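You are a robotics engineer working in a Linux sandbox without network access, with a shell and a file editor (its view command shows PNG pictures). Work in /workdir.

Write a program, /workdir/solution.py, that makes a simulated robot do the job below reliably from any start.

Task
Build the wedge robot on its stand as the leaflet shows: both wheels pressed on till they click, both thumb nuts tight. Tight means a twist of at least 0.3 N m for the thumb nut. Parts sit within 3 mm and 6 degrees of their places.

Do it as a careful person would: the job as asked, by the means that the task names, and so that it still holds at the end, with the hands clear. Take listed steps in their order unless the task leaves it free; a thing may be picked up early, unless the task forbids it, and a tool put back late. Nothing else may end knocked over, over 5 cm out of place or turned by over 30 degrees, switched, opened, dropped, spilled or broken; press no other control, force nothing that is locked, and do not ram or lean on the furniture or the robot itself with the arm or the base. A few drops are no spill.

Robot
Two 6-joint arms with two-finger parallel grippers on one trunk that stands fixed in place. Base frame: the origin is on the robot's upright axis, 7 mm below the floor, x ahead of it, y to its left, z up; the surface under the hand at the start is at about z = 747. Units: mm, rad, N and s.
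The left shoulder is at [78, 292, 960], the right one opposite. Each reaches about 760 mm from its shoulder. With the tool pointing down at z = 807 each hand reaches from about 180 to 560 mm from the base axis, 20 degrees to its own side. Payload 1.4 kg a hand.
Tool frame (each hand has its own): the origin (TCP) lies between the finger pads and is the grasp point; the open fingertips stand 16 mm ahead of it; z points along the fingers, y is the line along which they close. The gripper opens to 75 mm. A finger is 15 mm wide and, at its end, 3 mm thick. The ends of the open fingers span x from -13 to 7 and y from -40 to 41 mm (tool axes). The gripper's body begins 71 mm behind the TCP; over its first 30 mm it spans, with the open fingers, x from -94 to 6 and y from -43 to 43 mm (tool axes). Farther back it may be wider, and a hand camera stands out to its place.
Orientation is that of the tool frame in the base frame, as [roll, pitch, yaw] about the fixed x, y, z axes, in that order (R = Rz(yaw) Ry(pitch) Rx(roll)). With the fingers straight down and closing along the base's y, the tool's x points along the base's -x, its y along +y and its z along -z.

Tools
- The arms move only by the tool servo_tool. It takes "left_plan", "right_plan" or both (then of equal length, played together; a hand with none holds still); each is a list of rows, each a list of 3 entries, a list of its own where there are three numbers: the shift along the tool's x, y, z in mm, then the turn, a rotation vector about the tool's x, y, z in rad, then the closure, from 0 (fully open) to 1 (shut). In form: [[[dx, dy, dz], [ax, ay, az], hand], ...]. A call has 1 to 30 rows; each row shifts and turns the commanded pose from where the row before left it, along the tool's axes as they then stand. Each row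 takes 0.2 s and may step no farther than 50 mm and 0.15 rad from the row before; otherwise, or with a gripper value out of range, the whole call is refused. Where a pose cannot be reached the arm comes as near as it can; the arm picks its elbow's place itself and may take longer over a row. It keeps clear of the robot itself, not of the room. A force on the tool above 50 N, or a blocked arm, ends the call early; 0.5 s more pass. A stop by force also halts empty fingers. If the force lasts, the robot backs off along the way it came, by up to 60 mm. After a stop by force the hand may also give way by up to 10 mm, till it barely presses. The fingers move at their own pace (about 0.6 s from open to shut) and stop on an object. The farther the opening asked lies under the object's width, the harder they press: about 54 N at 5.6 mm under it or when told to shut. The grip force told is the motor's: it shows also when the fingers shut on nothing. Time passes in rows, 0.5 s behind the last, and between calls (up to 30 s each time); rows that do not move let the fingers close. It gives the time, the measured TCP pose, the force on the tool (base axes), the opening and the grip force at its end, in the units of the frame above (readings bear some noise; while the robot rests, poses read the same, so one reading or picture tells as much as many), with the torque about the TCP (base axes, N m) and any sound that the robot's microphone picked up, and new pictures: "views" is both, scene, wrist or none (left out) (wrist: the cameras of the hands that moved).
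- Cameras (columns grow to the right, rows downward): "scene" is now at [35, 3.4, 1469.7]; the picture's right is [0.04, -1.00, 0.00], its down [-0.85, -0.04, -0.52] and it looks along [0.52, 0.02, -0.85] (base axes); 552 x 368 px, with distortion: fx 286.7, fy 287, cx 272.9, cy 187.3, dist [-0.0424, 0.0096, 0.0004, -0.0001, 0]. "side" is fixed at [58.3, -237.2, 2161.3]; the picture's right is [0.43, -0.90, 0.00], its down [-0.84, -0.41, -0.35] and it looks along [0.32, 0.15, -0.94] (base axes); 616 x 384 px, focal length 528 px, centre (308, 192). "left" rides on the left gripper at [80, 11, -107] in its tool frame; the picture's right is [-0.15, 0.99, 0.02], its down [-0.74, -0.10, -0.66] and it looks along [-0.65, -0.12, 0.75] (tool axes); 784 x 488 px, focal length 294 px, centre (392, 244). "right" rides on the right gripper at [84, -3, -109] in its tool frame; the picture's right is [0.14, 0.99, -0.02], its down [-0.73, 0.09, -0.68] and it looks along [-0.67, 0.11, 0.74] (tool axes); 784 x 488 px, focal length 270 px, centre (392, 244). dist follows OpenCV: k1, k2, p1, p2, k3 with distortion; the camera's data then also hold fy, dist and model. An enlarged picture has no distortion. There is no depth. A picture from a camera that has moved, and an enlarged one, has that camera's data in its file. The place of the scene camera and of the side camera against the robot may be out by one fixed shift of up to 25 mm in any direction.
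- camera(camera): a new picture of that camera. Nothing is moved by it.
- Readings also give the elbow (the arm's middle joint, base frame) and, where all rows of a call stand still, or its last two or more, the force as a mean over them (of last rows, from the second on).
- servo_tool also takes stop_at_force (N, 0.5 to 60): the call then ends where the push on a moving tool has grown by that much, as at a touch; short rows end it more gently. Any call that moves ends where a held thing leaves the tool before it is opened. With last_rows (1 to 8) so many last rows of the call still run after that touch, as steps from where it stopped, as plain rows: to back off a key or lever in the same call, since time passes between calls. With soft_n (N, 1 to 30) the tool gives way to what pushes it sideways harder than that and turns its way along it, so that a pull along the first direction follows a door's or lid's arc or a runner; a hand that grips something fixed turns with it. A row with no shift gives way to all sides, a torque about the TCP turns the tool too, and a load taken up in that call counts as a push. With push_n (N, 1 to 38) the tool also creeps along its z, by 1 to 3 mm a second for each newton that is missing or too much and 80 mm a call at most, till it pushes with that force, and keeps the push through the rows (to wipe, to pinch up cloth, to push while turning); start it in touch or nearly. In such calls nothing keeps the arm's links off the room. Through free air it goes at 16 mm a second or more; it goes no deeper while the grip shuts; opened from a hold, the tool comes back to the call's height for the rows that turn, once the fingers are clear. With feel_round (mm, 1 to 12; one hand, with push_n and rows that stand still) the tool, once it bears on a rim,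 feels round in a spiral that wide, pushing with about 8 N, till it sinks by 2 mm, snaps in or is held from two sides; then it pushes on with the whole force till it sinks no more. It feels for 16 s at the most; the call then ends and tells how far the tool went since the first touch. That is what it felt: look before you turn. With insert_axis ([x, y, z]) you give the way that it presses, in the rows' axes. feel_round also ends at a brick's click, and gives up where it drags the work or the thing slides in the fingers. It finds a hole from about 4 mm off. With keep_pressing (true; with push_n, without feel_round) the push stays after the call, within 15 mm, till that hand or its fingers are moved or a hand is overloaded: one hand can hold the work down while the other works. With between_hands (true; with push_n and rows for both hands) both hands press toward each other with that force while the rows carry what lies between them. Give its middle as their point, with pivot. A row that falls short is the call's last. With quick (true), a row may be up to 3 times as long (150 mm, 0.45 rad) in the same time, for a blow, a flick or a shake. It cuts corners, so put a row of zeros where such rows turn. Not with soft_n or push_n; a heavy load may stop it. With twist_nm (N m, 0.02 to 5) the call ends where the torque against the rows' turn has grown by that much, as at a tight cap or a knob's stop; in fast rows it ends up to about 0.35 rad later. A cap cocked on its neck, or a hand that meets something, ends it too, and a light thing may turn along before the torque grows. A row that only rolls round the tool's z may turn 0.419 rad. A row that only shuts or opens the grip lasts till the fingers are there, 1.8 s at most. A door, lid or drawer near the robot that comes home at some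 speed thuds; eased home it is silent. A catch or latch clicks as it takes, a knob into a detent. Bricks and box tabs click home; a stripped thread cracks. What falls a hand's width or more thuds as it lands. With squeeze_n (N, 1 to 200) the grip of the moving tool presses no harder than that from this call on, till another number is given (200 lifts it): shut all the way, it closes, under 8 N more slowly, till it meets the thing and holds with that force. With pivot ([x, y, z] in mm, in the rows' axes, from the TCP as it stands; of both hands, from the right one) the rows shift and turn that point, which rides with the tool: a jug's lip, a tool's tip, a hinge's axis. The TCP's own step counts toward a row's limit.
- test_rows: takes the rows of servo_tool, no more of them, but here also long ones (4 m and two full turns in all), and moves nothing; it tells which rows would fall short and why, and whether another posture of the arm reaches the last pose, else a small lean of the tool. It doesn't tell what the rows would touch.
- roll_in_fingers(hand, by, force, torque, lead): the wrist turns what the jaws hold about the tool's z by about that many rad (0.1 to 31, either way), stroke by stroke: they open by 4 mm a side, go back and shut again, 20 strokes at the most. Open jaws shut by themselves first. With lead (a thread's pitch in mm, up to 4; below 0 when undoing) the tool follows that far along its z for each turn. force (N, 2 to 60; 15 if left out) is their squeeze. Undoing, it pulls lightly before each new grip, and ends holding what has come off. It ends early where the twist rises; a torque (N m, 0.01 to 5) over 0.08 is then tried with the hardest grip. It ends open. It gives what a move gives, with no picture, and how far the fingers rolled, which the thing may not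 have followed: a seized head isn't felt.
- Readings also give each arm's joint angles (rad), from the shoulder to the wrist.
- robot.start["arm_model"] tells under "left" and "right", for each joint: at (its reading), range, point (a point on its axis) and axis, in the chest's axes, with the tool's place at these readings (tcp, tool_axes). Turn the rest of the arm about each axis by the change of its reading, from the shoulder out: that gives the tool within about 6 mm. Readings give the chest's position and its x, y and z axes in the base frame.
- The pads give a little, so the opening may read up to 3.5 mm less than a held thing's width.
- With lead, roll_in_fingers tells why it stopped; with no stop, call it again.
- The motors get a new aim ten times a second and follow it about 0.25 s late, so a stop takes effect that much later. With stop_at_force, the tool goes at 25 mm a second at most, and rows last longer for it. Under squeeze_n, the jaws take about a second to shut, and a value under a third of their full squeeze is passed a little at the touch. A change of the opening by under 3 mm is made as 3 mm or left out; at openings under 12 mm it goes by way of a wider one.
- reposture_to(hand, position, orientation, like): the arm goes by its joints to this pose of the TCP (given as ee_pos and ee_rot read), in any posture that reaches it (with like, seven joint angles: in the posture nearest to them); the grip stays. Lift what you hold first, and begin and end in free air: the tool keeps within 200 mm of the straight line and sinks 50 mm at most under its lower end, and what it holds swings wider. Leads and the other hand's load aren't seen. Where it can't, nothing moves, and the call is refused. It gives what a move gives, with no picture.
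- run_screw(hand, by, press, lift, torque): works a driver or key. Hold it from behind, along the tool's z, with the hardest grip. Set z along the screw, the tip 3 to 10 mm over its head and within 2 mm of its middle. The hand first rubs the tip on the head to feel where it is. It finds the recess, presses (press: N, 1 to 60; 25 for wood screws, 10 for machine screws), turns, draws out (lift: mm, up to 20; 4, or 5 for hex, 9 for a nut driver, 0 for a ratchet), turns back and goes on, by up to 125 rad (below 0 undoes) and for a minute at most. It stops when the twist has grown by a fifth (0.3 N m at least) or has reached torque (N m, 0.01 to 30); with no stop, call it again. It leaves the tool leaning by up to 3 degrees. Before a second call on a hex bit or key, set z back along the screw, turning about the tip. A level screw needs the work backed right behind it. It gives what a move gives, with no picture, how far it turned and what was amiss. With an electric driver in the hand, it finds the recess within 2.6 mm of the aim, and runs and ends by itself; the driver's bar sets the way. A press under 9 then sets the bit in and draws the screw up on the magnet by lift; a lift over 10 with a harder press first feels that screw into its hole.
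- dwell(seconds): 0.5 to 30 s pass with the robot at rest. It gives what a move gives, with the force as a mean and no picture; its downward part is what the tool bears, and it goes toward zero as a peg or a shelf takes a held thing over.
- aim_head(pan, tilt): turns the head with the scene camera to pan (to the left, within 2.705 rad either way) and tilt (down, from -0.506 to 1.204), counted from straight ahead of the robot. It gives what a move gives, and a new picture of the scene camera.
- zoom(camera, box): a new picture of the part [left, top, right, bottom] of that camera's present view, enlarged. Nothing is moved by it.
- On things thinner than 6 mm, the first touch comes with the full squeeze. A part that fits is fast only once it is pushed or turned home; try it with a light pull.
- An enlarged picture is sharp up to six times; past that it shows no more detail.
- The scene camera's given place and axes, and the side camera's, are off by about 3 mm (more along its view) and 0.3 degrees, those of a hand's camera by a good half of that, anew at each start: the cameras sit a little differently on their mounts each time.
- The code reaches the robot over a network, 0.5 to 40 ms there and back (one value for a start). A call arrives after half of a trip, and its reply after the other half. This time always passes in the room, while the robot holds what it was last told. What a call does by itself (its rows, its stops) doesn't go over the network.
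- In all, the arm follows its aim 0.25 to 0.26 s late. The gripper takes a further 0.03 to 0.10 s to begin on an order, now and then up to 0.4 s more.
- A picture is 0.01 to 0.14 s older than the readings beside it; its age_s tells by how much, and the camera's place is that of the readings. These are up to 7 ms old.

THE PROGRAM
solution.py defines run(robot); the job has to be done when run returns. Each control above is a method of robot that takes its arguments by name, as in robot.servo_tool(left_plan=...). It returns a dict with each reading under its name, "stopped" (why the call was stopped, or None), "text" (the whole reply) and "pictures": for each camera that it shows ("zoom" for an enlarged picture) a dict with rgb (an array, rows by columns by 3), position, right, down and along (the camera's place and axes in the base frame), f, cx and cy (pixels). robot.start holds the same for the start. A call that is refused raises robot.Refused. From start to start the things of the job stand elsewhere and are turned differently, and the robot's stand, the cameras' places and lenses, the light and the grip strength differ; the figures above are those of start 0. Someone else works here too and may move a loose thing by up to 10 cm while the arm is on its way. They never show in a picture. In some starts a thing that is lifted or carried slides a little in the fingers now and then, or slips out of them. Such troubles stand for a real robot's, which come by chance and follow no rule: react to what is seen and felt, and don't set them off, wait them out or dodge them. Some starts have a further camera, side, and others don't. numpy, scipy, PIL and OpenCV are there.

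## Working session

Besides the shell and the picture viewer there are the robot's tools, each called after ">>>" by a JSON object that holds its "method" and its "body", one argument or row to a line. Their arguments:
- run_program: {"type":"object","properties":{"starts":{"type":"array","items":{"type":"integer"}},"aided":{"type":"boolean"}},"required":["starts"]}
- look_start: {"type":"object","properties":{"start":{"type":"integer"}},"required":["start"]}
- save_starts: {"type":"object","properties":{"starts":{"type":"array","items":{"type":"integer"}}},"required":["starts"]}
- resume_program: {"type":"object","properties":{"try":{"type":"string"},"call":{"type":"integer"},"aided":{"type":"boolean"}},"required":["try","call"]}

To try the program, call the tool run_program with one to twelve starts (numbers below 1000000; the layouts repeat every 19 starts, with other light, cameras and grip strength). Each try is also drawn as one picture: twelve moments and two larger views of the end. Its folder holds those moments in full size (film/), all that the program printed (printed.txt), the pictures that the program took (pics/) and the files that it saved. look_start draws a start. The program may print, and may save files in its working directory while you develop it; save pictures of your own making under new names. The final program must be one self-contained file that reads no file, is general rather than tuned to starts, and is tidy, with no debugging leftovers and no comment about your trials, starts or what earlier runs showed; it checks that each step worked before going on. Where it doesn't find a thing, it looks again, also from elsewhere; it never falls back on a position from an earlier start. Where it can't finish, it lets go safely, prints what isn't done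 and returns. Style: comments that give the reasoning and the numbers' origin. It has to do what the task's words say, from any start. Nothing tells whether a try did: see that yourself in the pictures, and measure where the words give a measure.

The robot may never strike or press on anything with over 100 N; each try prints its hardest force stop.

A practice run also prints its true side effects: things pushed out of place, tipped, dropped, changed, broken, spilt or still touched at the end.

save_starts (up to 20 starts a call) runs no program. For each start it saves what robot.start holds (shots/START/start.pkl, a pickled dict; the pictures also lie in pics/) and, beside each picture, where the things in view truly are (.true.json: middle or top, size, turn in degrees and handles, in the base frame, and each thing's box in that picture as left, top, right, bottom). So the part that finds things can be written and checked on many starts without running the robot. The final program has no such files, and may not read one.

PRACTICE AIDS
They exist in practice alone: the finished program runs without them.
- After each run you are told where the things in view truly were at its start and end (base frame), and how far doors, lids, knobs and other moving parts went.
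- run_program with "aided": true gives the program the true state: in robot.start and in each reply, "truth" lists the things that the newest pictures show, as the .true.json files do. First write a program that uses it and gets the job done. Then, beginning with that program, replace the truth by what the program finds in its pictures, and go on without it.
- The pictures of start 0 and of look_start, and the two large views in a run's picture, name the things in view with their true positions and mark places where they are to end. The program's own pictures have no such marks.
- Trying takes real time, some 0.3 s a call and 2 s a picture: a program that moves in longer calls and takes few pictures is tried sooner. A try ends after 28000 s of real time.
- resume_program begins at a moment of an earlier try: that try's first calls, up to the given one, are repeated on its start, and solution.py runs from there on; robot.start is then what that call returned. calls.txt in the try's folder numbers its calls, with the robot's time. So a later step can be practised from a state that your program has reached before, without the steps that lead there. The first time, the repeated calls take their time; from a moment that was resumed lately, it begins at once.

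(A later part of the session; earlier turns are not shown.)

```bash
cd /workdir && cat dev/harness.py dev/models.py dev/x2.py tools/lib.py tools/build.sh tmp/t6.py
```

```text
# ---- development harness (never part of the final file)
import pickle, time, os
np.set_printoptions(precision=2,suppress=True,linewidth=190)
LOG=[]; TAG=['']; VIEWS=[]
_logf=open('dev.txt','w',buffering=1)
def say(*a): print(f'[{len(LOG)}]',*a,file=_logf)
def six(T):
    s=as_six(T); s[3:]/=DEG; return s
_call=Rig.call
def _logged(self,name,**k):
    r=_call(self,name,**k)
    LOG.append(dict(name=name,tag=TAG[0],args=k,state={a:b for a,b in self.state.items() if a not in('pictures','text','truth')},truth=r.get('truth'),text=r['text'],aim={a.side:a.aim.copy() for a in self.arms},tool={a.side:a.tool for a in self.arms}))
    if r['stopped']: say('STOP',name,r['stopped'])
    return r
Rig.call=_logged
_picture=Rig.picture
def _pic(self,camera,T,point,radius):
    v=_picture(self,camera,T,point,radius)
    VIEWS.append(dict(n=len(LOG),tag=TAG[0],camera=camera,T=T.copy(),f=v.f,cx=v.centre[0]+.5,cy=v.centre[1]+.5,tool={a.side:a.tool for a in self.arms},width={a.side:a.width for a in self.arms},mount={a.side:(a.mount,a.mount_given) for a in self.arms},truth=LOG[-1]['truth'],fits=[]))
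    v.log=VIEWS[-1]
    return v
Rig.picture=_pic
def save(**k): pickle.dump(dict(log=LOG,views=VIEWS,**k),open('log.pkl','wb'))
def setup(robot):
    rig=Rig(robot); t=time.time()
    for a in rig.arms: a.swing_to(park_pose(a))
    rig.aim_head(0,1.05)
    cal=Calibration(rig,find_chassis(rig)); say('rough',six(cal.rough)); cal.run()
    say('scale',cal.scale,'place',six(cal.place),'time',time.time()-t,'scenefix',apply(rig.scene_fix,cal.place[:3,3])-cal.place[:3,3],six(rig.scene_fix)[3:])
    for a in rig.arms: say(a.side,a.errors/DEG,a.mount[:3,3]-a.mount_given[:3,3])
    say(np.array([l[3].support for l in cal.looks]),np.sqrt((cal.misses(cal.values)**2).mean(0))/[1,1,1,DEG,DEG,DEG])
    return rig,cal
CH=dict(X=70,Y=75,floor=4,beam_y=-52,beam_z=16,wall=67,wall_z=28,wall_y0=-50,rear=72,slot0=28.5,slot1=39.5,slot_z=9.5,post=9,post_y=53,post_z=28,
 my=34,mw=11.7,mx=19.8,rail=3,mz=12,bx=-22,by=-16,bl=28.6,bw=15.6,bz=11,rx=40,ry=-16,rl=14.6,rw=12.6,
 sy=63,fy=-63,sr=3,sz=43,fz=43,px=48,py=-63,pr=3,pz=27.5,rad=.4,tr=2,tr2=2)
def chassis(p=CH,scale=1.):
    globals().update(p)
    s=Shape(3.); k=dict(radius=rad)
    s.box((-X,X),(-Y,Y),(0,floor),weight=.5,**k)
    s.box((-X,X),(-Y,beam_y),(floor,beam_z),stands=True,**k)
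    s.box((-wall,wall),(rear,Y),(floor,wall_z),stands=True,**k)
    s.box((-post,post),(post_y,rear),(floor,post_z),stands=True,**k)
    for d in (1,-1):
        s.box((d*wall,d*X),(wall_y0,slot0),(floor,wall_z),stands=True,**k)
        s.box((d*wall,d*X),(slot1,Y),(floor,wall_z),stands=True,**k)
        s.box((d*wall,d*X),(slot0,slot1),(floor,slot_z),stands=True,**k)
        s.box((d*mx,d*(mx-rail)),(my-mw-rail,my+mw+rail),(floor,mz),stands=True,**k)
        for e in (1,-1):
            s.box((d*mx,d*wall),(my+e*mw,my+e*(mw+rail)),(floor,mz),stands=True,**k)
        for x,y,l,w in ((bx,by,bl,bw),(rx,ry,rl,rw)):
            s.box((x+d*l,x+d*(l+rail)),(y-w-rail,y+w+rail),(floor,bz),stands=True,**k)
            s.box((x-l,x+l),(y+d*w,y+d*(w+rail)),(floor,bz),stands=True,**k)
        s.cylinder(pr,beam_z,pz-1.5,shift(d*px,py,0),ends=(),weight=.3); s.loop(tr2,pz,shift(d*px,py,0),1,MARK)
    s.cylinder(sr,post_z,sz-1.5,shift(0,sy,0),ends=()); s.loop(tr,sz,shift(0,sy,0),1,MARK)
    s.cylinder(sr,beam_z,fz-1.5,shift(0,fy,0),ends=()); s.loop(tr,fz,shift(0,fy,0),1,MARK)
    return s.finish(scale)
AX=pose(np.c_[EY,EZ,EX])   # local z -> x ; local (x,y) -> (y,z)
MO=dict(g=11,gl=18,gr=1.,cr=10.5,cl=42,el=46,er=10.5,kr=4,kl=6,sr=2.5,sl=18)
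def motor(p=MO,scale=1.):
    globals().update(p); s=Shape(1.5)
    s.box((-gl,0),(-g,g),(-g,g),radius=gr)
    s.cylinder(cr,-cl,-gl,AX,ends=())
    s.cylinder(er,-el,-cl,AX,ends=(-1,),radius=.6,tone=DARK)
    for r,x,t in((cr,-cl,DARK),(cr,-gl,BLUE)):
        a=np.arange(40)*np.pi/20; rad_=np.c_[0*a,np.cos(a),np.sin(a)]
        s.add(rad_*r+x*EX,np.cross(EX,rad_),rad_,rad_,EX,MARK,tone=t,weight=.7)
    s.cylinder(kr,0,kl,AX,ends=(1,),weight=.6); s.cylinder(sr,kl,sl,AX,ends=(1,),radius=.6)
    return s.finish(scale)
WH=dict(R=23.8,w=8,tr=2.,hi=16,ho=16,xo=8,br=3.9,dr=13)
def wheel(p=WH,scale=1.):
    globals().update(p); s=Shape(1.5)
    s.cylinder(R,-w,w,AX,radius=tr,tone=DARK,weight=.5)
    s.loop(hi,-w,AX,-1,MARK,tone=YELLOW,weight=2); s.loop(ho,xo,AX,1,MARK,tone=YELLOW,weight=2)
    s.loop(br,-w,AX,-1,MARK,weight=.5); s.loop(dr,xo,AX,1,MARK,weight=.1)
    return s.finish(scale)
NU=dict(r0=13.7,r6=1.3,r12=0,h=15,lo=4,rr=.8,io=4.7,ii=3.2,ih=15,cr=9)
def nut(p=NU,scale=1.):
    globals().update(p); s=Shape(1.25); a=np.arange(72)*np.pi/36; r=r0+r6*np.cos(6*a)+r12*np.cos(12*a); I=np.eye(4)
    s.loop(r,h,I,1,CORNER,radius=rr,tone=BLUE); s.loop(r,lo,I,-1,CORNER,radius=rr,tone=BLUE)
    s.loop(io,ih,I,1,MARK,tone=YELLOW,weight=2); s.loop(ii,ih,I,1,MARK,tone=DARK)
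    s.drum(12.3,lo,h,I,.4); s.drum(cr,0,lo)
    for k in range(3):
        s.solid(apply(turn(0,0,k*np.pi/3),[(d*x,e*y,z) for d in(1,-1) for e in(1,-1) for x,y in((14.8,1.2),(13.3,3.5),(11,5.8)) for z in(lo,h)]),.4)
    return s.finish(scale)
BA=dict(l=28,w=15,h=21,r=1.5,ll=23.5,lw=10.5,lz=21)
RX=dict(l=14,w=12,h=19,r=1.5,ll=12,lw=8,lz=19)
def brick(tone):
    def f(p,scale=1.):
        globals().update(p); s=Shape(1.5)
        s.box((-l,l),(-w,w),(0,h),radius=r,tone=tone); s.patch([(-ll,-lw),(ll,-lw),(ll,lw),(-ll,lw)],lz,3.,tone=LIGHT)
        return s.finish(scale)
    return f
battery=brick(BLUE); receiver=brick(GREEN)
PL=dict(X=70,Y=75,t=3,hl=31,hw=6,hh=21,hr=1.,hy=63,ho=3.6,b0=25,b1=39,per=18.57,x0=-55.3,sw=9.2,sl=14)
def plate(p=PL,scale=1.):
    globals().update(p); s=Shape(2.)
    s.box((-X,X),(-Y,Y),(0,t),tone=DARK,weight=.5); s.box((-hl,hl),(-hw,hw),(t,hh),stands=True,radius=hr,tone=RED)
    for d in(1,-1):
        s.loop(ho,t,shift(0,d*hy,0),1,MARK,weight=.5)
        for k in range(6):
            x=x0+k*per; s.patch(d*np.array([(x,b0),(x+sw,b0),(x+sw+sl,b1),(x+sl,b1)]),t,.7,tone=YELLOW)
    return s.finish(scale)
RA=dict(X=70,yb=10.5,yk=-12.5,yt=-62,zt=1.,h=30,zb=18,yu=-12.5,hx=48,hr=3.6,fw=6.5,fy0=-13,fy1=-50,fh=32)
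def ramp(p=RA,scale=1.):
    globals().update(p); s=Shape(2.)
    s.prism([(yt,0),(yu,0),(yk,h),(yt,zt)],-X,X,AX); s.prism([(yk,zb),(yb,zb),(yb,h),(yk,h)],-X,X,AX)
    on=lambda y:zt+(h-zt)*(y-yt)/(yk-yt)+.05
    s.prism([(fy1,on(fy1)),(fy0,on(fy0)),(fy0,fh),(fy1,fh)],-fw,fw,AX,tone=RED,weight=1.5)
    for x in(-hx,0,hx): s.loop(hr,h,shift(x,0,0),1,MARK,tone=DARK,weight=2.5)
    return s.finish(scale)
FI=dict(xf=6,zt=13,xb=-5.,t0=3,z1=-15,t1=7.5,t2=27,xb2=-45,yi=0,yi1=.2,yi2=.8,rr=.7)
def fingers(p=FI,width=75.):
    globals().update(p); s=Shape(1.5)
    for d in(1,-1):
        Q=lambda x,y,z:np.array([x,d*(width/2+y),z]); xb1=xb+(xb2-xb)*(zt-z1)/44
        k=dict(radius=rr,tone=DARK); back=unit([-44,0,xb-xb2]); inner=-d*EY
        o0=unit([0,d*(zt-z1),t1-t0]);o1=unit([0,d*(z1+60),t2-t1])
        s.line(Q(xf,t0,zt-1),Q(xf,t1,z1),EX,o0,o0,CORNER,**k); s.line(Q(xf,t1,z1),Q(xf,(t1+t2)/2,(z1-60)/2),EX,o1,o1,CORNER,**k)
        s.line(Q(xb,yi,zt),Q(xb1,yi1,z1),back,inner,back,CORNER,**k); s.line(Q(xb1,yi1,z1),Q(xb2,yi2,zt-44),back,inner,back,CORNER,**k)
        s.line(Q(xb+.5,yi,zt),Q(xf-1,yi,zt),EZ,inner,EZ,CORNER,weight=2,**k)
        s.line(Q(xf,yi+.9,zt),Q(xf,t0-.9,zt),EZ,EX,EZ,CORNER,weight=3,**k)
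        s.solid([Q(x,y,z) for z,b,t in((zt,xb,t0),(z1,xb1,t1)) for x in(b,xf) for y in(yi+.3,t)],.5)
    return s.finish()
def run(robot):
    try:
        rig,cal=setup(robot); L,R=rig.arms; C=cal.place; rng=np.random.default_rng(0)
        TAG[0]='whole'; rig.look(); tr={(t['name'],t['centre'][1]):t for e in LOG for t in e['truth'] or []}
        tr=[t for t in tr.values() if t['name'].split()[-1] not in('board','leaflet','chassis')]
        for t in tr:
            TAG[0]=t; rig.look(np.array(t['centre']),max(t['size'])*.6+10)
        for A in (L,R):
            for t in tr:
                c=np.array(t['centre']); TAG[0]=t
                if (c[1]>C[1,3])!=(A is L): continue
                head=heading(c-A.foot); n=0
                for k in range(400):
                    low=n%2==1; yaw=head+rng.uniform(-2,2)
                    Rm=rotv(rz(head)@[rng.uniform(-.2,.2),-rng.uniform(0,.3),0])@rz(yaw)@TOOL_DOWN@rotv([0,-rng.uniform(.5,.8)*low,0])
                    p=c+[0,0,45]+rz(yaw)@[-rng.uniform(0,50) if low else rng.uniform(0,40),0,0]; p[2]=max(p[2],C[2,3]+(55 if norm((p-C[:3,3])[:2])<190 else 38))
                    T=pose(Rm,p); cam=apply(T,[95,0,-118])
                    if A.room(T)<0 or cam[0]<215 or p[0]<230 or cam[2]<C[2,3]+70 or (np.array([-Rm[2,1],Rm[2,1]])*40>8).any(): continue
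                    up=lambda T:A.tool_at(A.angles(T)+[0,-.25,0,0,0,0])
                    A.swing_to(up(A.tool)); A.swing_to(up(T)); A.swing_to(T); A.look(c,max(t['size'])*.55+8); n+=1
                    if n==6: break
            A.swing_to(up(A.tool)); A.swing_to(park_pose(A))
    finally: save(place=cal.place,scale=cal.scale)
import sys,glob,os,pickle,time,json
sys.path.insert(0,'/workdir/tools')
from logv import sheet,ortho
for _f in sorted(glob.glob('/workdir/src/*.py')): exec(compile(open(_f).read(),_f,'exec'))
np.set_printoptions(precision=2,suppress=True,linewidth=170)
def draw(view,items,others=(),up=1,cover=True):
    im=view.rgb.copy()
    if cover:
        cs,_=cv2.findContours(view.covered,cv2.RETR_LIST,cv2.CHAIN_APPROX_NONE); cv2.drawContours(im,cs,-1,(255,0,255),1)
    im=cv2.resize(im,None,fx=up,fy=up,interpolation=cv2.INTER_CUBIC)
    for k,(shape,T) in enumerate(items):
        e=Edges(view,shape,T,list(others)+[x for j,x in enumerate(items) if j!=k])
        if len(e.at)==0: continue
        pl,st=e.search(3); hit=(np.abs(pl)<3*np.hypot(.3,.08*e.zoom)[:,None]).any(1)
        for p,h in zip(e.pixel,hit):
            cv2.circle(im,tuple(np.round(((p+.5)*up-.5)*16).astype(int)),18,(0,255,0) if h else (0,100,255),-1,cv2.LINE_AA,4)
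    return im
def six(T):
    s=as_six(T); s[3:]/=DEG; return s
def readpose(state,side): return pose(Rotation.from_euler('xyz',state[side+'_ee_rot']).as_matrix(),state[side+'_ee_pos'])
def bundle(build,P,free,items,span=1.,iters=3,sig=2.):
    """items: list of [view,T,scale]; refines P and T in place."""
    P0=dict(P)
    for it in range(iters):
        n=len(free); H=np.eye(n)/sig**2; g=np.array([(P0[k]-P[k]) for k in free])/sig**2
        cache={}; sup=[]
        for item in items:
            view,T,s=item[:3]; oth=item[3] if len(item)>3 else ()
            if s not in cache:
                var=[]
                for k in free:
                    m=build({**P,k:P[k]+.002},s); m.solids=[]; var.append(m)
                cache[s]=(build(P,s),var)
            m,var=cache[s]
            F=fit([view],m,T,belief(20,.2),span,oth); item[1]=T=F.T; sup.append(F.support)
            e=Edges(view,m,T,oth)
            if len(e.at)<10: continue
            pl,st=e.search(np.clip(span*np.median(e.zoom),3,45))
            tr=st/(1+(pl/np.maximum(span*e.zoom*.5,.9)[:,None])**2)**2; pk=tr.argmax(1); r=np.arange(len(pk))
            w=tr[r,pk]*e.weight/8/np.hypot(.3,.08*e.zoom)**2; res=pl[r,pk]
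            eye=apply(inv(T),view.T[:3,3]); Jp=np.zeros((len(res),n))
            for j,mv in enumerate(var):
                if len(mv.at)!=len(m.at): continue
                at,*_,idx=mv.seen_from(eye); full=np.full((len(m.at),3),np.nan); full[idx]=at
                d=rowdot((full[e.index]-e.at)/.002,e.slope[:,:3]); Jp[:,j]=np.where(np.abs(d)<10*e.zoom,d,0)
            Jp=np.nan_to_num(Jp); A=e.slope; AA=np.linalg.inv(A.T@(A*w[:,None])+belief(20,.2)); B=Jp.T@(A*w[:,None])
            H+=Jp.T@(Jp*w[:,None])-B@AA@B.T; g+=Jp.T@(w*res)-B@AA@(A.T@(w*res))
        d=np.linalg.solve(H,g)
        for k,x in zip(free,d): P[k]+=1.3*x
    sd=np.sqrt(np.diag(np.linalg.inv(H)))
    print('span',span,'support',np.round(np.percentile(sup,[0,25,50,100]),2),' '.join(f'{k}={P[k]:.2f}'+(f'(±{e:.2f})' if e>.08 else '') for k,e in zip(free,sd)))
    return sup
def load(run):
    run=run if '/' in run else sorted(glob.glob(f'/workdir/runs/{run}*'))[0]
    D=pickle.load(open(run+'/log.pkl','rb')); fs=sorted(glob.glob(run+'/pics/*_zoom.png'),key=lambda f:int(os.path.basename(f).split('_')[0]))
    for v,f in zip(D['views'],fs[len(fs)-len(D['views']):]): v['file']=f
    return D
def view_of(v):
    return View(dict(rgb=cv2.imread(v['file'])[...,::-1],f=v['f'],cx=v['cx'],cy=v['cy']),v['T'])
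class FakeRobot:
    class Refused(Exception): pass
    def __init__(s,n): s.start=pickle.load(open(f'/workdir/shots/{n}/start.pkl','rb'))
def plane_img(V,T,xr,yr,res,grid=10,gain=1.):
    gx=np.arange(xr[0],xr[1],1/res)+.5/res; gy=np.arange(yr[0],yr[1],1/res)+.5/res; X,Y=np.meshgrid(gx,gy)
    im=cv2.remap(V.rgb,V.project(apply(T,np.dstack([X,Y,0*X]))).astype(np.float32),None,cv2.INTER_CUBIC)
    im=np.clip(im*gain,0,255).astype(np.uint8); o=im.copy()
    for k in range(-500,500,grid):
        u=int((k-xr[0])*res);v=int((k-yr[0])*res); cv2.line(o,(u,0),(u,9999),(0,255,255),1); cv2.line(o,(0,v),(9999,v),(0,255,255),1)
    im=cv2.addWeighted(im,.8,o,.2,0)
    for k in range(-500,500,grid):
        u=int((k-xr[0])*res);v=int((k-yr[0])*res); cv2.putText(im,str(k),(u-8,im.shape[0]-4),0,.35,(255,0,0),1); cv2.putText(im,str(k),(2,v+3),0,.35,(255,0,0),1)
    return im
#!/bin/bash
# build.sh [experiment files...]
cd /workdir; cat src/*.py > solution.py
if [ $# -gt 0 ]; then cat dev/harness.py "$@" >> solution.py; fi
python3 -m py_compile solution.py
exec(open('tools/lib.py').read()); M={}; M.update(globals()); exec(open('dev/models.py').read(),M)
Ds=[load(r) for r in ('008_start4','008_start18')]
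ims=[]
for name,fn,P,fix,yaws in (('motor','motor','MO',['el'],(0,180)),('wheel','wheel','WH',['R'],(0,180)),('nut','nut','NU',['h','cr'],(0,)),('pack','battery','BA',['l'],(0,)),('receiver','receiver','RX',['l'],(0,)),('plate','plate','PL',['X'],(0,)),('ramp','ramp','RA',['X'],(0,180))):
    if len(sys.argv)>1 and name not in sys.argv: continue
    build=M[fn];P=dict(M[P]); items=[]
    for D in Ds:
        m=build(P,D['scale'])
        for v in D['views']:
            t=v['tag']
            if type(t)!=dict or name not in t['name'] or v['camera']=='scene': continue
            V=view_of(v)
            for d in(1,-1):
                for secs in (((15,-7,4),(-15,-33,9)),((-15,-33,9),(-40,-55,20),(-70,-60,33))):
                    V.cover(apply(v['tool'][v['camera']],[(x,d*(37.5+y),z) for z,b,t_ in secs for x in(b,8) for y in(-2,t_)]),3)
            G=[pose(rz((t['yaw']+y)*DEG),t['centre'])@shift(*-m.middle) for y in yaws]
            F=seek(V,m,G,belief(3,.02),8,grain=.7); items.append([V,F.T,D['scale'],(),t,F.support])
    print(name,np.array([i[5] for i in items]))
    free=[k for k in P if k not in fix]
    for sp in (2.5,1.2): sup=bundle(build,P,free,items,sp,3) if sp<2 else [bundle.__globals__.__setitem__('print',lambda *a:0),bundle(build,P,free,items,sp,3),bundle.__globals__.pop('print')]
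    good=[i for i,s in zip(items,sup) if s>.75*np.median(sup)]
    bundle(build,P,free,good,.4,5)
    err=np.array([apply(i[1],build(P,i[2]).middle)-i[4]['centre'] for i in good]); ray=np.array([unit(i[1][:3,3]-i[0].T[:3,3]) for i in good])
    print('  err',err.mean(0),err.std(0),'along ray',np.median(rowdot(err,ray)).round(2))
    ims+=[draw(i[0],[(build(P,i[2]),i[1])]) for i in (good[0],good[-1])]
sheet(ims,'tmp/a.png',4,.6)
```

View /workdir/start0/pics/000_scene.png

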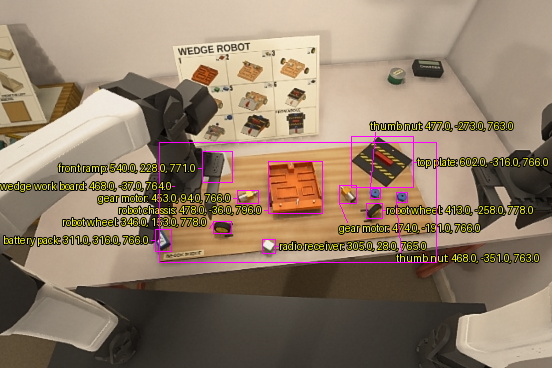

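```bash
cd /workdir && nproc && free -g && sed -i "s/('wheel','wheel','WH',\['R'\],(0,180))/('wheel','wheel','WH',['R'],(90,270))/" tmp/t6.py && time python3 tmp/t6.py wheel; cat tools/lst.py tools/logv.py tools/mont.py; python3 tools/lst.py | head -60
```

```text
2
               total        used        free      shared  buff/cache   available
Mem:               3           0           3           0           0           3
Swap:              0           0           0
wheel [0.79 0.74 0.81 0.74 0.8  0.75 0.75 0.76 0.74 0.72 0.88 0.75 0.73 0.76 0.74 0.77 0.87 0.76 0.86 0.77 0.91 0.74 0.82 0.75]
span 1.2 support [0.87 0.94 0.96 0.99] w=7.91 tr=3.43 hi=16.10 ho=16.16 xo=7.87 br=4.22 dr=13.19
span 0.4 support [0.86 0.93 0.96 0.99] w=7.91 tr=3.37 hi=16.10 ho=16.16 xo=7.87 br=4.24 dr=13.20
  err [-6.    0.61 -0.23] [3.78 2.9  1.12] along ray -1.75
import pickle, json, glob, numpy as np
for s in range(20):
    st=pickle.load(open(f'shots/{s}/start.pkl','rb'))
    th={}
    for f in glob.glob(f'shots/{s}/pics/*.true.json'):
        for t in json.load(open(f))['things']:
            th[(t['name'],tuple(t['centre']))]=t
    print('==',s,list(st['pictures']),st['left_ee_pos'],st['right_ee_pos'],st['head pan, tilt'],st['chest position'], [ (k,v['rgb'].shape[:2],v['f']) for k,v in st['pictures'].items()])
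    print('   '+'; '.join(f"{t['name'].split()[-1]} {[int(x) for x in t['centre']]} {int(t['yaw'])}"+(f" t{t['tilt']}" if t['tilt'] not in (0,90) else '') for k,t in sorted(th.items())))
    print('   sizes', ' '.join(sorted(set(f"{t['name'].split()[-1]}{[int(x) for x in t['size']]}" .replace(' ','')for k,t in th.items()))))
import sys,pickle,numpy as np,cv2
def sheet(ims,out,cols,scale=1.0,labels=None):
    ims=[cv2.resize(np.ascontiguousarray(i),None,fx=scale,fy=scale,interpolation=cv2.INTER_AREA if scale<1 else cv2.INTER_CUBIC) for i in ims]
    w=max(i.shape[1] for i in ims);h=max(i.shape[0] for i in ims);rows=(len(ims)+cols-1)//cols
    M=np.zeros((h*rows,w*cols,3),np.uint8)
    for k,i in enumerate(ims):
        if labels:
            cv2.putText(i,str(labels[k]),(3,13),0,.45,(0,0,0),3);cv2.putText(i,str(labels[k]),(3,13),0,.45,(255,255,0),1)
        M[(k//cols)*h:(k//cols)*h+i.shape[0],(k%cols)*w:(k%cols)*w+i.shape[1]]=i
    cv2.imwrite(out,M[...,::-1])
def proj(p,P):
    d=np.asarray(P,float)-p['position']; z=d@p['along']
    return np.stack([p['cx']+p['f']*(d@p['right'])/z,p['cy']+p['f']*(d@p['down'])/z],-1)
def ortho(p,c,yaw,s,z,half=85,res=5,grid=10):
    n=int(2*half*res); g=(np.arange(n)+.5)/res-half
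    X,Y=np.meshgrid(g,-g); a=np.radians(yaw)
    P=np.stack([c[0]+s*(X*np.cos(a)-Y*np.sin(a)),c[1]+s*(X*np.sin(a)+Y*np.cos(a)),c[2]+s*z+0*X],-1)
    uv=proj(p,P).astype(np.float32)-.5
    im=cv2.remap(p['rgb'],uv[...,0],uv[...,1],cv2.INTER_CUBIC)
    o=im.copy()
    for k in range(-int(half//grid)*grid,int(half)+1,grid):
        u=int((k+half)*res); cv2.line(o,(u,0),(u,n),(0,255,255),1); cv2.line(o,(0,n-u),(n,n-u),(0,255,255),1)
    im=cv2.addWeighted(im,.75,o,.25,0)
    for k in range(-int(half//grid)*grid,int(half)+1,grid):
        u=int((k+half)*res); cv2.putText(im,str(k),(u-8,n-4),0,.35,(0,0,0),1); cv2.putText(im,str(k),(2,n-u+3),0,.35,(0,0,0),1)
    return im
import sys
from PIL import Image, ImageDraw
def mont(files, out, cols=2, scale=1.0, label=True):
    ims=[Image.open(f).convert('RGB') for f in files]
    ims=[i.resize((int(i.width*scale),int(i.height*scale)),Image.LANCZOS) for i in ims]
    w=max(i.width for i in ims);h=max(i.height for i in ims)
    rows=(len(ims)+cols-1)//cols
    M=Image.new('RGB',(w*cols,h*rows))
    for k,i in enumerate(ims):
        if label:
            d=ImageDraw.Draw(i); t='/'.join(files[k].split('/')[-3:]).replace('pics/','').replace('.png','')
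            d.rectangle([0,0,6*len(t)+4,12],fill=(0,0,0)); d.text((2,0),t,fill=(255,255,0))
        M.paste(i,((k%cols)*w,(k//cols)*h))
    M.save(out)
if __name__=='__main__':
    out=sys.argv[1];cols=int(sys.argv[2]);scale=float(sys.argv[3])
    mont(sys.argv[4:],out,cols,scale)
== 0 ['scene', 'right', 'left', 'side'] [283.6, 177.0, 992.0] [283.8, -427.7, 990.4] [0.042, 1.025] [0.1, 0.2, 960.2] [('scene', (368, 552), 286.7), ('right', (488, 784), 270.2), ('left', (488, 784), 294.2), ('side', (384, 616), 527.5)]
   pack [311, 316, 766] 39; ramp [540, 228, 771] -67; motor [453, 94, 766] 116; motor [474, -191, 766] 36; receiver [305, 28, 765] 59; chassis [478, -36, 796] -81; wheel [346, 153, 778] 86; wheel [413, -258, 778] -52; nut [468, -351, 763] -172; nut [477, -273, 763] -169; plate [602, -316, 766] 46; board [468, -37, 764] -81
   sizes board[749,317,35] chassis[134,144,41] motor[21,21,61] nut[29,25,14] pack[54,29,20] plate[134,144,20] ramp[134,70,31] receiver[27,23,18] wheel[46,46,15]
== 1 ['scene', 'right', 'left', 'side'] [261.0, 69.6, 1003.9] [294.0, -156.5, 980.7] [-0.335, 1.061] [-0.1, -0.0, 960.0] [('scene', (368, 552), 236.3), ('right', (488, 784), 305.2), ('left', (488, 784), 305.5), ('side', (384, 616), 424.9)]
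   pack [431, 104, 755] 137; ramp [528, 55, 760] 83; motor [355, -273, 755] -8; motor [414, 37, 755] -166; receiver [181, -423, 754] -110; chassis [401, -124, 784] -105; wheel [258, -281, 767] 49; wheel [341, 56, 767] 92; nut [267, -387, 752] 150; nut [384, 243, 752] 62; plate [421, -405, 755] 20; leaflet [687, -307, 869] -115; board [392, -121, 753] -105
   sizes board[732,310,34] chassis[131,141,40] leaflet[420,193,265] motor[21,21,60] nut[28,24,14] pack[53,28,20] plate[131,141,20] ramp[131,68,30] receiver[26,23,18] wheel[45,45,15]
== 2 ['scene', 'right', 'left', 'side'] [295.2, 153.7, 984.2] [263.7, -70.7, 983.5] [-0.148, 1.091] [0.0, 0.0, 959.8] [('scene', (368, 552), 264.4), ('right', (488, 784), 269.9), ('left', (488, 784), 315.5), ('side', (384, 616), 381.4)]
   pack [358, 183, 757] -55; ramp [458, 253, 762] -5; motor [392, 50, 757] 102; motor [437, -214, 757] -100; receiver [388, -435, 756] -170; chassis [419, -70, 788] -82; wheel [287, 112, 770] 121; wheel [341, -304, 770] 8; nut [244, 101, 754] 126; nut [363, -246, 754] 140; plate [524, -336, 757] 99; board [409, -71, 755] -82
   sizes board[777,329,36] chassis[140,149,43] motor[22,22,64] nut[30,26,15] pack[56,30,21] plate[140,149,21] ramp[140,72,32] receiver[28,24,19] wheel[48,48,16]
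== 3 ['scene', 'right', 'left', 'side'] [251.6, 104.5, 1017.2] [332.3, -211.1, 976.5] [-0.267, 1.126] [-0.1, -0.0, 960.0] [('scene', (368, 552), 292.9), ('right', (488, 784), 303.8), ('left', (488, 784), 317.6), ('side', (384, 616), 363.3)]
   pack [376, 203, 750] -74; ramp [440, -1, 756] 119; motor [311, -312, 751] 100; motor [333, -10, 751] 90; receiver [333, 107, 749] 85; chassis [354, -162, 780] -94; wheel [244, -350, 763] -85; wheel [266, 36, 763] -110; nut [220, -237, 747] 161; nut [268, -287, 747] 2; plate [368, -452, 750] -86; leaflet [678, -99, 864] -104; board [344, -161, 749] -94
   sizes board[749,317,35] chassis[134,144,41] leaflet[420,193,265] motor[21,21,61] nut[29,25,14] pack[54,29,20] plate[134,144,20] ramp[134,70,31] receiver[27,23,18] wheel[46,46,15]
== 4 ['scene', 'right', 'left', 'side'] [246.9, 479.7, 980.9] [273.6, -444.2, 976.8] [-0.298, 1.07] [-0.2, 0.0, 959.8] [('scene', (368, 552), 288.4), ('right', (488, 784), 314.8), ('left', (488, 784), 280.2), ('side', (384, 616), 466.9)]
   pack [338, 117, 754] -67; ramp [538, 144, 759] -110; motor [409, 137, 754] -118; motor [419, -168, 754] 122; receiver [305, -245, 753] -25; wheel [330, -202, 767] 178; wheel [341, 191, 767] -7; nut [264, -381, 751] 166; nut [435, 271, 751] -40; plate [527, -359, 754] -171
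   sizes motor[22,22,63] nut[30,26,15] pack[55,30,21] plate[138,148,21] ramp[138,71,31] receiver[28,24,19] wheel[47,47,16]
== 5 ['scene', 'right', 'left', 'side'] [328.9, 269.1, 1024.5] [306.9, -377.9, 987.6] [-0.052, 1.124] [0.1, 0.1, 960.0] [('scene', (368, 552), 273.5), ('right', (488, 784), 288.6), ('left', (488, 784), 282.4), ('side', (384, 616), 448.3)]
   pack [261, 269, 763] 111; ramp [498, 330, 768] 153; motor [309, -121, 763] 108; motor [380, 129, 763] -14; receiver [231, 113, 762] -89; chassis [356, 7, 793] -97; wheel [232, -173, 776] 173; wheel [279, 211, 776] -14; nut [273, -133, 760] 81; nut [312, -387, 751] 95; plate [430, -307, 763] 57; leaflet [660, 62, 877] -89; board [347, 8, 761] -97
   sizes board[756,320,35] chassis[136,145,42] leaflet[420,193,265] motor[21,21,62] nut[29,25,15] pack[54,29,20] plate[136,145,20] ramp[136,70,31] receiver[27,23,18] wheel[47,47,16]
== 6 ['scene', 'right', 'left', 'side'] [330.4, 218.0, 993.9] [299.2, -402.7, 991.3] [-0.077, 1.035] [0.1, 0.1, 960.1] [('scene', (368, 552), 321.2), ('right', (488, 784), 298.6), ('left', (488, 784), 272.9), ('side', (384, 616), 527.5)]
   pack [455, 318, 768] 23; ramp [581, 283, 773] -36; motor [462, 126, 768] -93; motor [467, -124, 768] 28; receiver [372, 44, 767] 61; chassis [478, -1, 797] -85; wheel [367, 199, 780] 78; wheel [396, -196, 780] -101; nut [362, -295, 765] 29; nut [383, -147, 765] -116; plate [605, -300, 768] -18; board [469, -2, 766] -85
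   sizes board[731,309,34] chassis[131,140,40] motor[21,21,60] nut[28,24,14] pack[52,28,20] plate[131,140,20] ramp[131,68,30] receiver[26,22,18] wheel[45,45,15]
== 7 ['scene', 'right', 'left', 'side'] [305.2, 136.4, 991.6] [263.1, -74.4, 991.0] [-0.173, 1.129] [0.1, -0.1, 960.0] [('scene', (368, 552), 265.5), ('right', (488, 784), 330.2), ('left', (488, 784), 304.6), ('side', (384, 616), 527.5)]
   pack [230, 143, 766] 77; ramp [481, 167, 771] -109; motor [331, -194, 766] -161; motor [357, 122, 766] -136; receiver [295, 276, 765] -19; chassis [357, -39, 794] -97; wheel [232, -234, 778] -102; wheel [288, 131, 778] 77; nut [211, -307, 763] 46; nut [233, -54, 763] -40; plate [402, -376, 766] -92; leaflet [688, 12, 880] -102; board [347, -38, 764] -97
   sizes board[725,307,33] chassis[130,139,40] leaflet[420,193,265] motor[20,20,60] nut[28,24,14] pack[52,28,20] plate[130,139,20] ramp[130,67,30] receiver[26,22,18] wheel[45,45,15]
== 8 ['scene', 'right', 'left', 'side'] [264.0, 74.4, 1007.3] [335.7, -208.0, 981.9] [-0.23, 1.117] [0.0, -0.0, 960.1] [('scene', (368, 552), 234.3), ('right', (488, 784), 301.2), ('left', (488, 784), 318.6), ('side', (384, 616), 381.5)]
   pack [228, -10, 756] 127; ramp [506, 10, 761] -94; motor [315, -196, 757] -116; motor [359, 44, 757] 24; receiver [397, 177, 755] 165; chassis [363, -73, 785] -97; wheel [245, -247, 768] 173; wheel [290, 100, 768] 86; nut [187, -370, 753] 3; nut [250, -319, 753] 132; plate [454, -254, 756] -16; leaflet [693, -88, 871] -86; board [354, -72, 755] -97
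   sizes board[728,308,34] chassis[131,140,40] leaflet[420,193,265] motor[21,21,60] nut[28,24,14] pack[52,28,20] plate[131,140,20] ramp[131,68,30] receiver[26,22,18] wheel[45,45,15]
== 9 ['scene', 'right', 'left', 'side'] [309.8, 306.3, 980.5] [305.7, -386.0, 977.7] [-0.007, 0.951] [0.2, 0.1, 960.0] [('scene', (368, 552), 243.9), ('right', (488, 784), 307.3), ('left', (488, 784), 284.2), ('side', (384, 616), 381.2)]
   pack [270, 273, 754] -177; ramp [489, 243, 760] -78; motor [397, 171, 755] 172; motor [495, -101, 755] -89; receiver [407, 321, 753] -166; chassis [465, 20, 784] -76; wheel [319, 184, 767] 130; wheel [398, -175, 767] -153; nut [304, -71, 746] 53 t43; nut [364, -147, 751] 115; plate [600, -307, 754] -68; board [456, 17, 753] -76
   sizes board[761,322,35] chassis[137,146,42] motor[21,21,62] nut[29,25,15] pack[55,29,20] plate[137,146,20] ramp[137,71,31] receiver[27,23,19] wheel[47,47,16]
== 10 ['scene', 'right', 'left', 'side'] [282.7, 177.9, 995.3] [291.6, -412.6, 990.7] [-0.108, 1.105] [-0.0, 0.1, 960.1] [('scene', (368, 552), 246.9), ('right', (488, 784), 315.9), ('left', (488, 784), 269.3), ('side', (384, 616), 527.5)]
   pack [309, 161, 768] -47; ramp [512, 286, 774] 68; motor [399, -130, 769] -63; motor [417, 190, 769] -13; receiver [234, 51, 764] 171 t30; chassis [413, 28, 798] -94; wheel [297, -160, 781] 120; wheel [327, 212, 781] -81; nut [244, -357, 757] -160; nut [289, -32, 765] -118; plate [445, -301, 768] 66; board [403, 28, 767] -94
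   sizes board[761,322,35] chassis[137,146,42] motor[21,21,62] nut[29,25,15] pack[55,29,20] plate[137,146,20] ramp[137,71,31] receiver[27,23,19] wheel[47,47,16]
== 11 ['scene', 'right', 'left', 'side'] [260.2, 462.3, 1020.3] [260.2, -80.3, 987.9] [0.079, 1.127] [0.0, 0.1, 960.1] [('scene', (368, 552), 225.5), ('right', (488, 784), 277.9), ('left', (488, 784), 319.0), ('side', (384, 616), 434.4)]
   pack [351, -70, 761] -180; ramp [594, 184, 766] 109; motor [457, -267, 761] -72; motor [486, 47, 761] -38; receiver [323, -345, 760] -92; chassis [482, -91, 791] -90; wheel [377, -288, 774] 6; wheel [389, 79, 774] 76; nut [316, -140, 758] 116; nut [483, 253, 758] 108; plate [578, -341, 761] 8; board [472, -91, 759] -90
   sizes board[771,326,36] chassis[138,148,42] motor[22,22,63] nut[30,26,15] pack[55,30,21] plate[138,148,21] ramp[138,72,32] receiver[28,24,19] wheel[47,47,16]
== 12 ['scene', 'right', 'left', 'side'] [269.1, 289.4, 985.9] [272.6, 7.4, 984.4] [-0.229, 1.201] [0.1, -0.1, 960.0] [('scene', (368, 552), 291.0), ('right', (488, 784), 306.7), ('left', (488, 784), 262.0), ('side', (384, 616), 527.5)]
   pack [287, 256, 760] 146; ramp [449, 258, 765] 87; motor [369, 196, 760] -102; motor [383, -119, 760] -57; receiver [238, 63, 759] -58; chassis [395, 30, 788] -83; wheel [275, 202, 772] -113; wheel [327, -175, 772] 118; nut [282, -214, 757] 150; nut [432, -96, 757] 1; plate [529, -279, 760] 130; leaflet [690, 96, 874] -70; board [386, 29, 758] -83
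   sizes board[723,306,33] chassis[130,139,40] leaflet[420,193,265] motor[20,20,59] nut[28,24,14] pack[52,28,19] plate[130,139,19] ramp[130,67,30] receiver[26,22,18] wheel[44,44,15]
== 13 ['scene', 'right', 'left', 'side'] [335.9, 256.7, 977.9] [298.6, -395.9, 974.8] [0.058, 1.044] [0.0, -0.0, 960.2] [('scene', (368, 552), 273.5), ('right', (488, 784), 273.9), ('left', (488, 784), 297.2), ('side', (384, 616), 495.2)]
   pack [321, 47, 752] -99; ramp [496, 346, 757] -108; motor [370, 251, 752] 34; motor [448, -76, 752] -83; receiver [293, 360, 751] -132; chassis [432, 95, 781] -79; wheel [297, 254, 764] 97; wheel [369, -93, 764] -87; nut [354, -35, 749] 97; nut [460, -266, 749] -128; plate [597, -184, 752] 61; leaflet [735, 148, 866] -82; board [423, 93, 750] -79
   sizes board[747,316,34] chassis[134,144,41] leaflet[420,193,265] motor[21,21,61] nut[29,25,14] pack[54,29,20] plate[134,144,20] ramp[134,69,31] receiver[27,23,18] wheel[46,46,15]
== 14 ['scene', 'right', 'left', 'side'] [331.3, 214.6, 977.6] [317.8, -97.7, 976.2] [0.017, 1.075] [-0.1, 0.0, 960.0] [('scene', (368, 552), 266.9), ('right', (488, 784), 281.1), ('left', (488, 784), 308.5), ('side', (384, 616), 527.5)]
   pack [333, 177, 751] 123; ramp [435, 177, 756] 145; motor [367, 102, 751] 119; motor [546, -138, 751] -90; receiver [446, -151, 750] -178; chassis [473, -15, 781] -60; wheel [288, 101, 763] 115; wheel [483, -233, 763] -150; nut [335, 11, 748] -69; nut [484, -285, 748] -19; plate [736, -227, 751] -70; leaflet [733, 163, 864] -57; board [464, -20, 749] -60
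   sizes board[753,319,35] chassis[135,145,42] leaflet[420,193,265] motor[21,21,62] nut[29,25,14] pack[54,29,20] plate[135,145,20] ramp[135,70,31] receiver[27,23,18] wheel[46,46,15]
== 15 ['scene', 'right', 'left', 'side'] [335.0, 215.0, 982.3] [263.9, -72.2, 982.5] [-0.202, 1.138] [-0.0, -0.1, 960.0] [('scene', (368, 552), 295.0), ('right', (488, 784), 266.0), ('left', (488, 784), 322.6), ('side', (384, 616), 506.8)]
   pack [225, 43, 756] -53; ramp [420, 194, 761] -84; motor [328, -148, 756] -174; motor [331, 118, 756] -49; receiver [263, -322, 755] 160; chassis [340, -5, 785] -90; wheel [240, -194, 768] -93; wheel [246, 175, 768] 90; nut [198, -335, 753] -19; nut [236, 281, 753] 115; plate [473, -311, 756] 155; leaflet [658, -83, 870] -90; board [330, -5, 754] -90
   sizes board[735,311,34] chassis[132,141,41] leaflet[420,193,265] motor[21,21,60] nut[28,24,14] pack[53,28,20] plate[132,141,20] ramp[132,68,30] receiver[26,23,18] wheel[45,45,15]
== 16 ['scene', 'right', 'left', 'side'] [292.8, 158.4, 989.1] [260.4, -81.5, 988.4] [-0.232, 1.115] [-0.1, 0.0, 959.9] [('scene', (368, 552), 294.0), ('right', (488, 784), 327.0), ('left', (488, 784), 271.3), ('side', (384, 616), 444.8)]
   pack [233, -10, 762] 136; ramp [430, 138, 768] -151; motor [338, 80, 763] -117; motor [369, -224, 763] 7; receiver [379, 266, 761] -102; chassis [382, -73, 792] -87; wheel [274, 119, 775] -86; wheel [292, -272, 775] -177; nut [226, -85, 760] -100; nut [254, -408, 760] 55; plate [471, -329, 762] -99; board [372, -74, 761] -87
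   sizes board[752,318,35] chassis[135,145,41] motor[21,21,62] nut[29,25,14] pack[54,29,20] plate[135,145,20] ramp[135,70,31] receiver[27,23,18] wheel[46,46,15]
== 17 ['scene', 'right', 'left', 'side'] [291.2, 161.4, 1015.1] [266.9, -60.0, 990.3] [-0.211, 1.11] [0.1, 0.1, 960.2] [('scene', (368, 552), 297.2), ('right', (488, 784), 292.4), ('left', (488, 784), 325.9), ('side', (384, 616), 479.3)]
   pack [223, 199, 765] 28; ramp [407, 189, 770] 1; motor [342, -251, 765] -154; motor [358, 17, 765] -12; receiver [372, 106, 764] 55; chassis [354, -110, 794] -95; wheel [239, -304, 777] 180; wheel [274, 84, 777] 174; nut [233, -78, 762] 89; nut [240, -232, 762] -163; plate [402, -412, 765] -56; leaflet [664, -158, 879] -90; board [345, -109, 764] -95
   sizes board[726,307,34] chassis[130,140,40] leaflet[420,193,265] motor[20,20,60] nut[28,24,14] pack[52,28,20] plate[130,140,20] ramp[130,68,30] receiver[26,22,18] wheel[45,45,15]
== 18 ['scene', 'right', 'left', 'side'] [322.6, 227.7, 994.1] [267.4, -49.8, 993.2] [-0.161, 1.073] [-0.0, 0.1, 960.1] [('scene', (368, 552), 289.6), ('right', (488, 784), 301.6), ('left', (488, 784), 269.8), ('side', (384, 616), 352.3)]
   pack [393, 199, 768] 6; ramp [551, 280, 773] -164; motor [354, -144, 768] -35; motor [396, 128, 768] 167; receiver [286, -84, 767] 107; chassis [397, -13, 797] -94; wheel [287, -193, 780] -114; wheel [316, 161, 780] 115; nut [297, -122, 765] 85; nut [298, 14, 765] -65; plate [438, -359, 768] 101; board [388, -12, 766] -94
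   sizes board[729,308,34] chassis[131,140,40] motor[21,21,60] nut[28,24,14] pack[52,28,20] plate[131,140,20] ramp[131,68,30] receiver[26,22,18] wheel[45,45,15]
== 19 ['scene', 'right', 'left', 'side'] [282.1, 180.0, 1018.8] [314.7, -113.7, 991.7] [0.051, 1.04] [-0.1, -0.0, 960.0] [('scene', (368, 552), 220.8), ('right', (488, 784), 310.0), ('left', (488, 784), 327.1), ('side', (384, 616), 493.7)]
   pack [311, 316, 766] 39; ramp [540, 228, 771] -67; motor [453, 94, 766] 116; motor [474, -191, 766] 36; receiver [305, 28, 765] 59; chassis [478, -36, 796] -81; wheel [346, 153, 778] 86; wheel [413, -258, 778] -52; nut [468, -351, 763] -172; nut [477, -273, 763] -169; plate [602, -316, 766] 46; board [468, -37, 764] -81
   sizes board[749,317,35] chassis[134,144,41] motor[21,21,61] nut[29,25,14] pack[54,29,20] plate[134,144,20] ramp[134,70,31] receiver[27,23,18] wheel[46,46,15]
real	0m4.870s
user	0m4.713s
sys	0m0.248s
```

View /workdir/tmp/a.png

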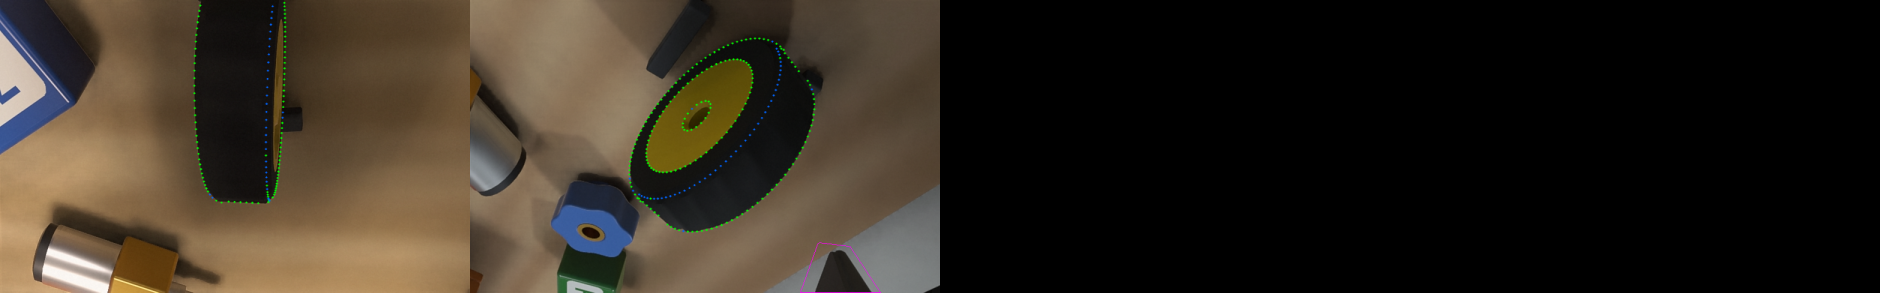

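```bash
cd /workdir && ls runs/002_start0/pics runs/003_start0/pics | head -60; cat runs/002_start0/calls.txt | head -30; cat runs/008_start4/dev.txt; cat runs/008_start18/dev.txt; cat runs/008_start4/printed.txt | head -40
```

```text
runs/002_start0/pics:
000_left.json
000_left.png
000_right.json
000_right.png
000_scene.json
000_scene.png
000_side.json
000_side.png
001_zoom.json
001_zoom.png
002_zoom.json
002_zoom.png
003_zoom.json
003_zoom.png
004_zoom.json
004_zoom.png
005_zoom.json
005_zoom.png
006_zoom.json
006_zoom.png
007_zoom.json
007_zoom.png
008_zoom.json
008_zoom.png
009_zoom.json
009_zoom.png
010_zoom.json
010_zoom.png

runs/003_start0/pics:
000_left.json
000_left.png
000_right.json
000_right.png
000_scene.json
000_scene.png
000_side.json
000_side.png
1 0.1 s zoom
2 0.1 s zoom
3 0.1 s zoom
4 0.2 s zoom
5 0.2 s zoom
6 0.2 s zoom
7 0.2 s zoom
8 0.3 s zoom
9 0.3 s zoom
10 0.4 s zoom
[5] rough [429.72  -1.32 769.88  -0.21   0.29 -92.  ]
[36] scale 0.9837658252891763 place [430.01  -5.11 761.27  -0.    -0.   -91.25] time 88.24340462684631 scenefix [-9.87 -3.9   9.16] [-0.08 -0.08  0.75]
[36] left [-0.03 -0.32  0.27  2.09 -1.73 -1.    0.22  0.35  0.91] [-2.22  0.84  0.61]
[36] right [ 0.78 -0.74  0.28  1.23  1.72  0.75  0.58  0.37  0.66] [ 1.29 -0.24  1.53]
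[36] [0.72 0.78 0.83 0.72 0.74 0.73 0.68 0.7  0.75 0.79 0.65 0.78 0.74 0.5 ] [0.53 0.63 0.69 0.12 0.1  0.18]
[5] rough [414.15  -4.66 745.82  -0.04  -0.02 -93.83]
[36] scale 0.9340100853055795 place [394.46 -11.33 774.35  -0.    -0.   -92.99] time 89.3334105014801 scenefix [-9.59 -6.92  9.56] [0.27 0.23 0.88]
[36] left [ 0.4   1.51 -1.14  1.77 -1.62 -2.69 -0.61  0.91  1.3 ] [ 2.92  0.26 -1.64]
[36] right [ 0.88  0.65 -0.93  0.22  1.85 -6.09  0.23  0.64  0.44] [0.8  1.73 1.53]
[36] [0.69 0.75 0.82 0.72 0.75 0.74 0.69 0.73 0.79 0.78 0.75 0.81 0.74 0.57] [0.61 0.72 0.78 0.13 0.13 0.21]
```

```bash
cd /workdir && python3 tools/mont.py tmp/a.png 3 1.0 runs/002_start0/pics/00[1-9]_zoom.png
```

```text
(no output)
```

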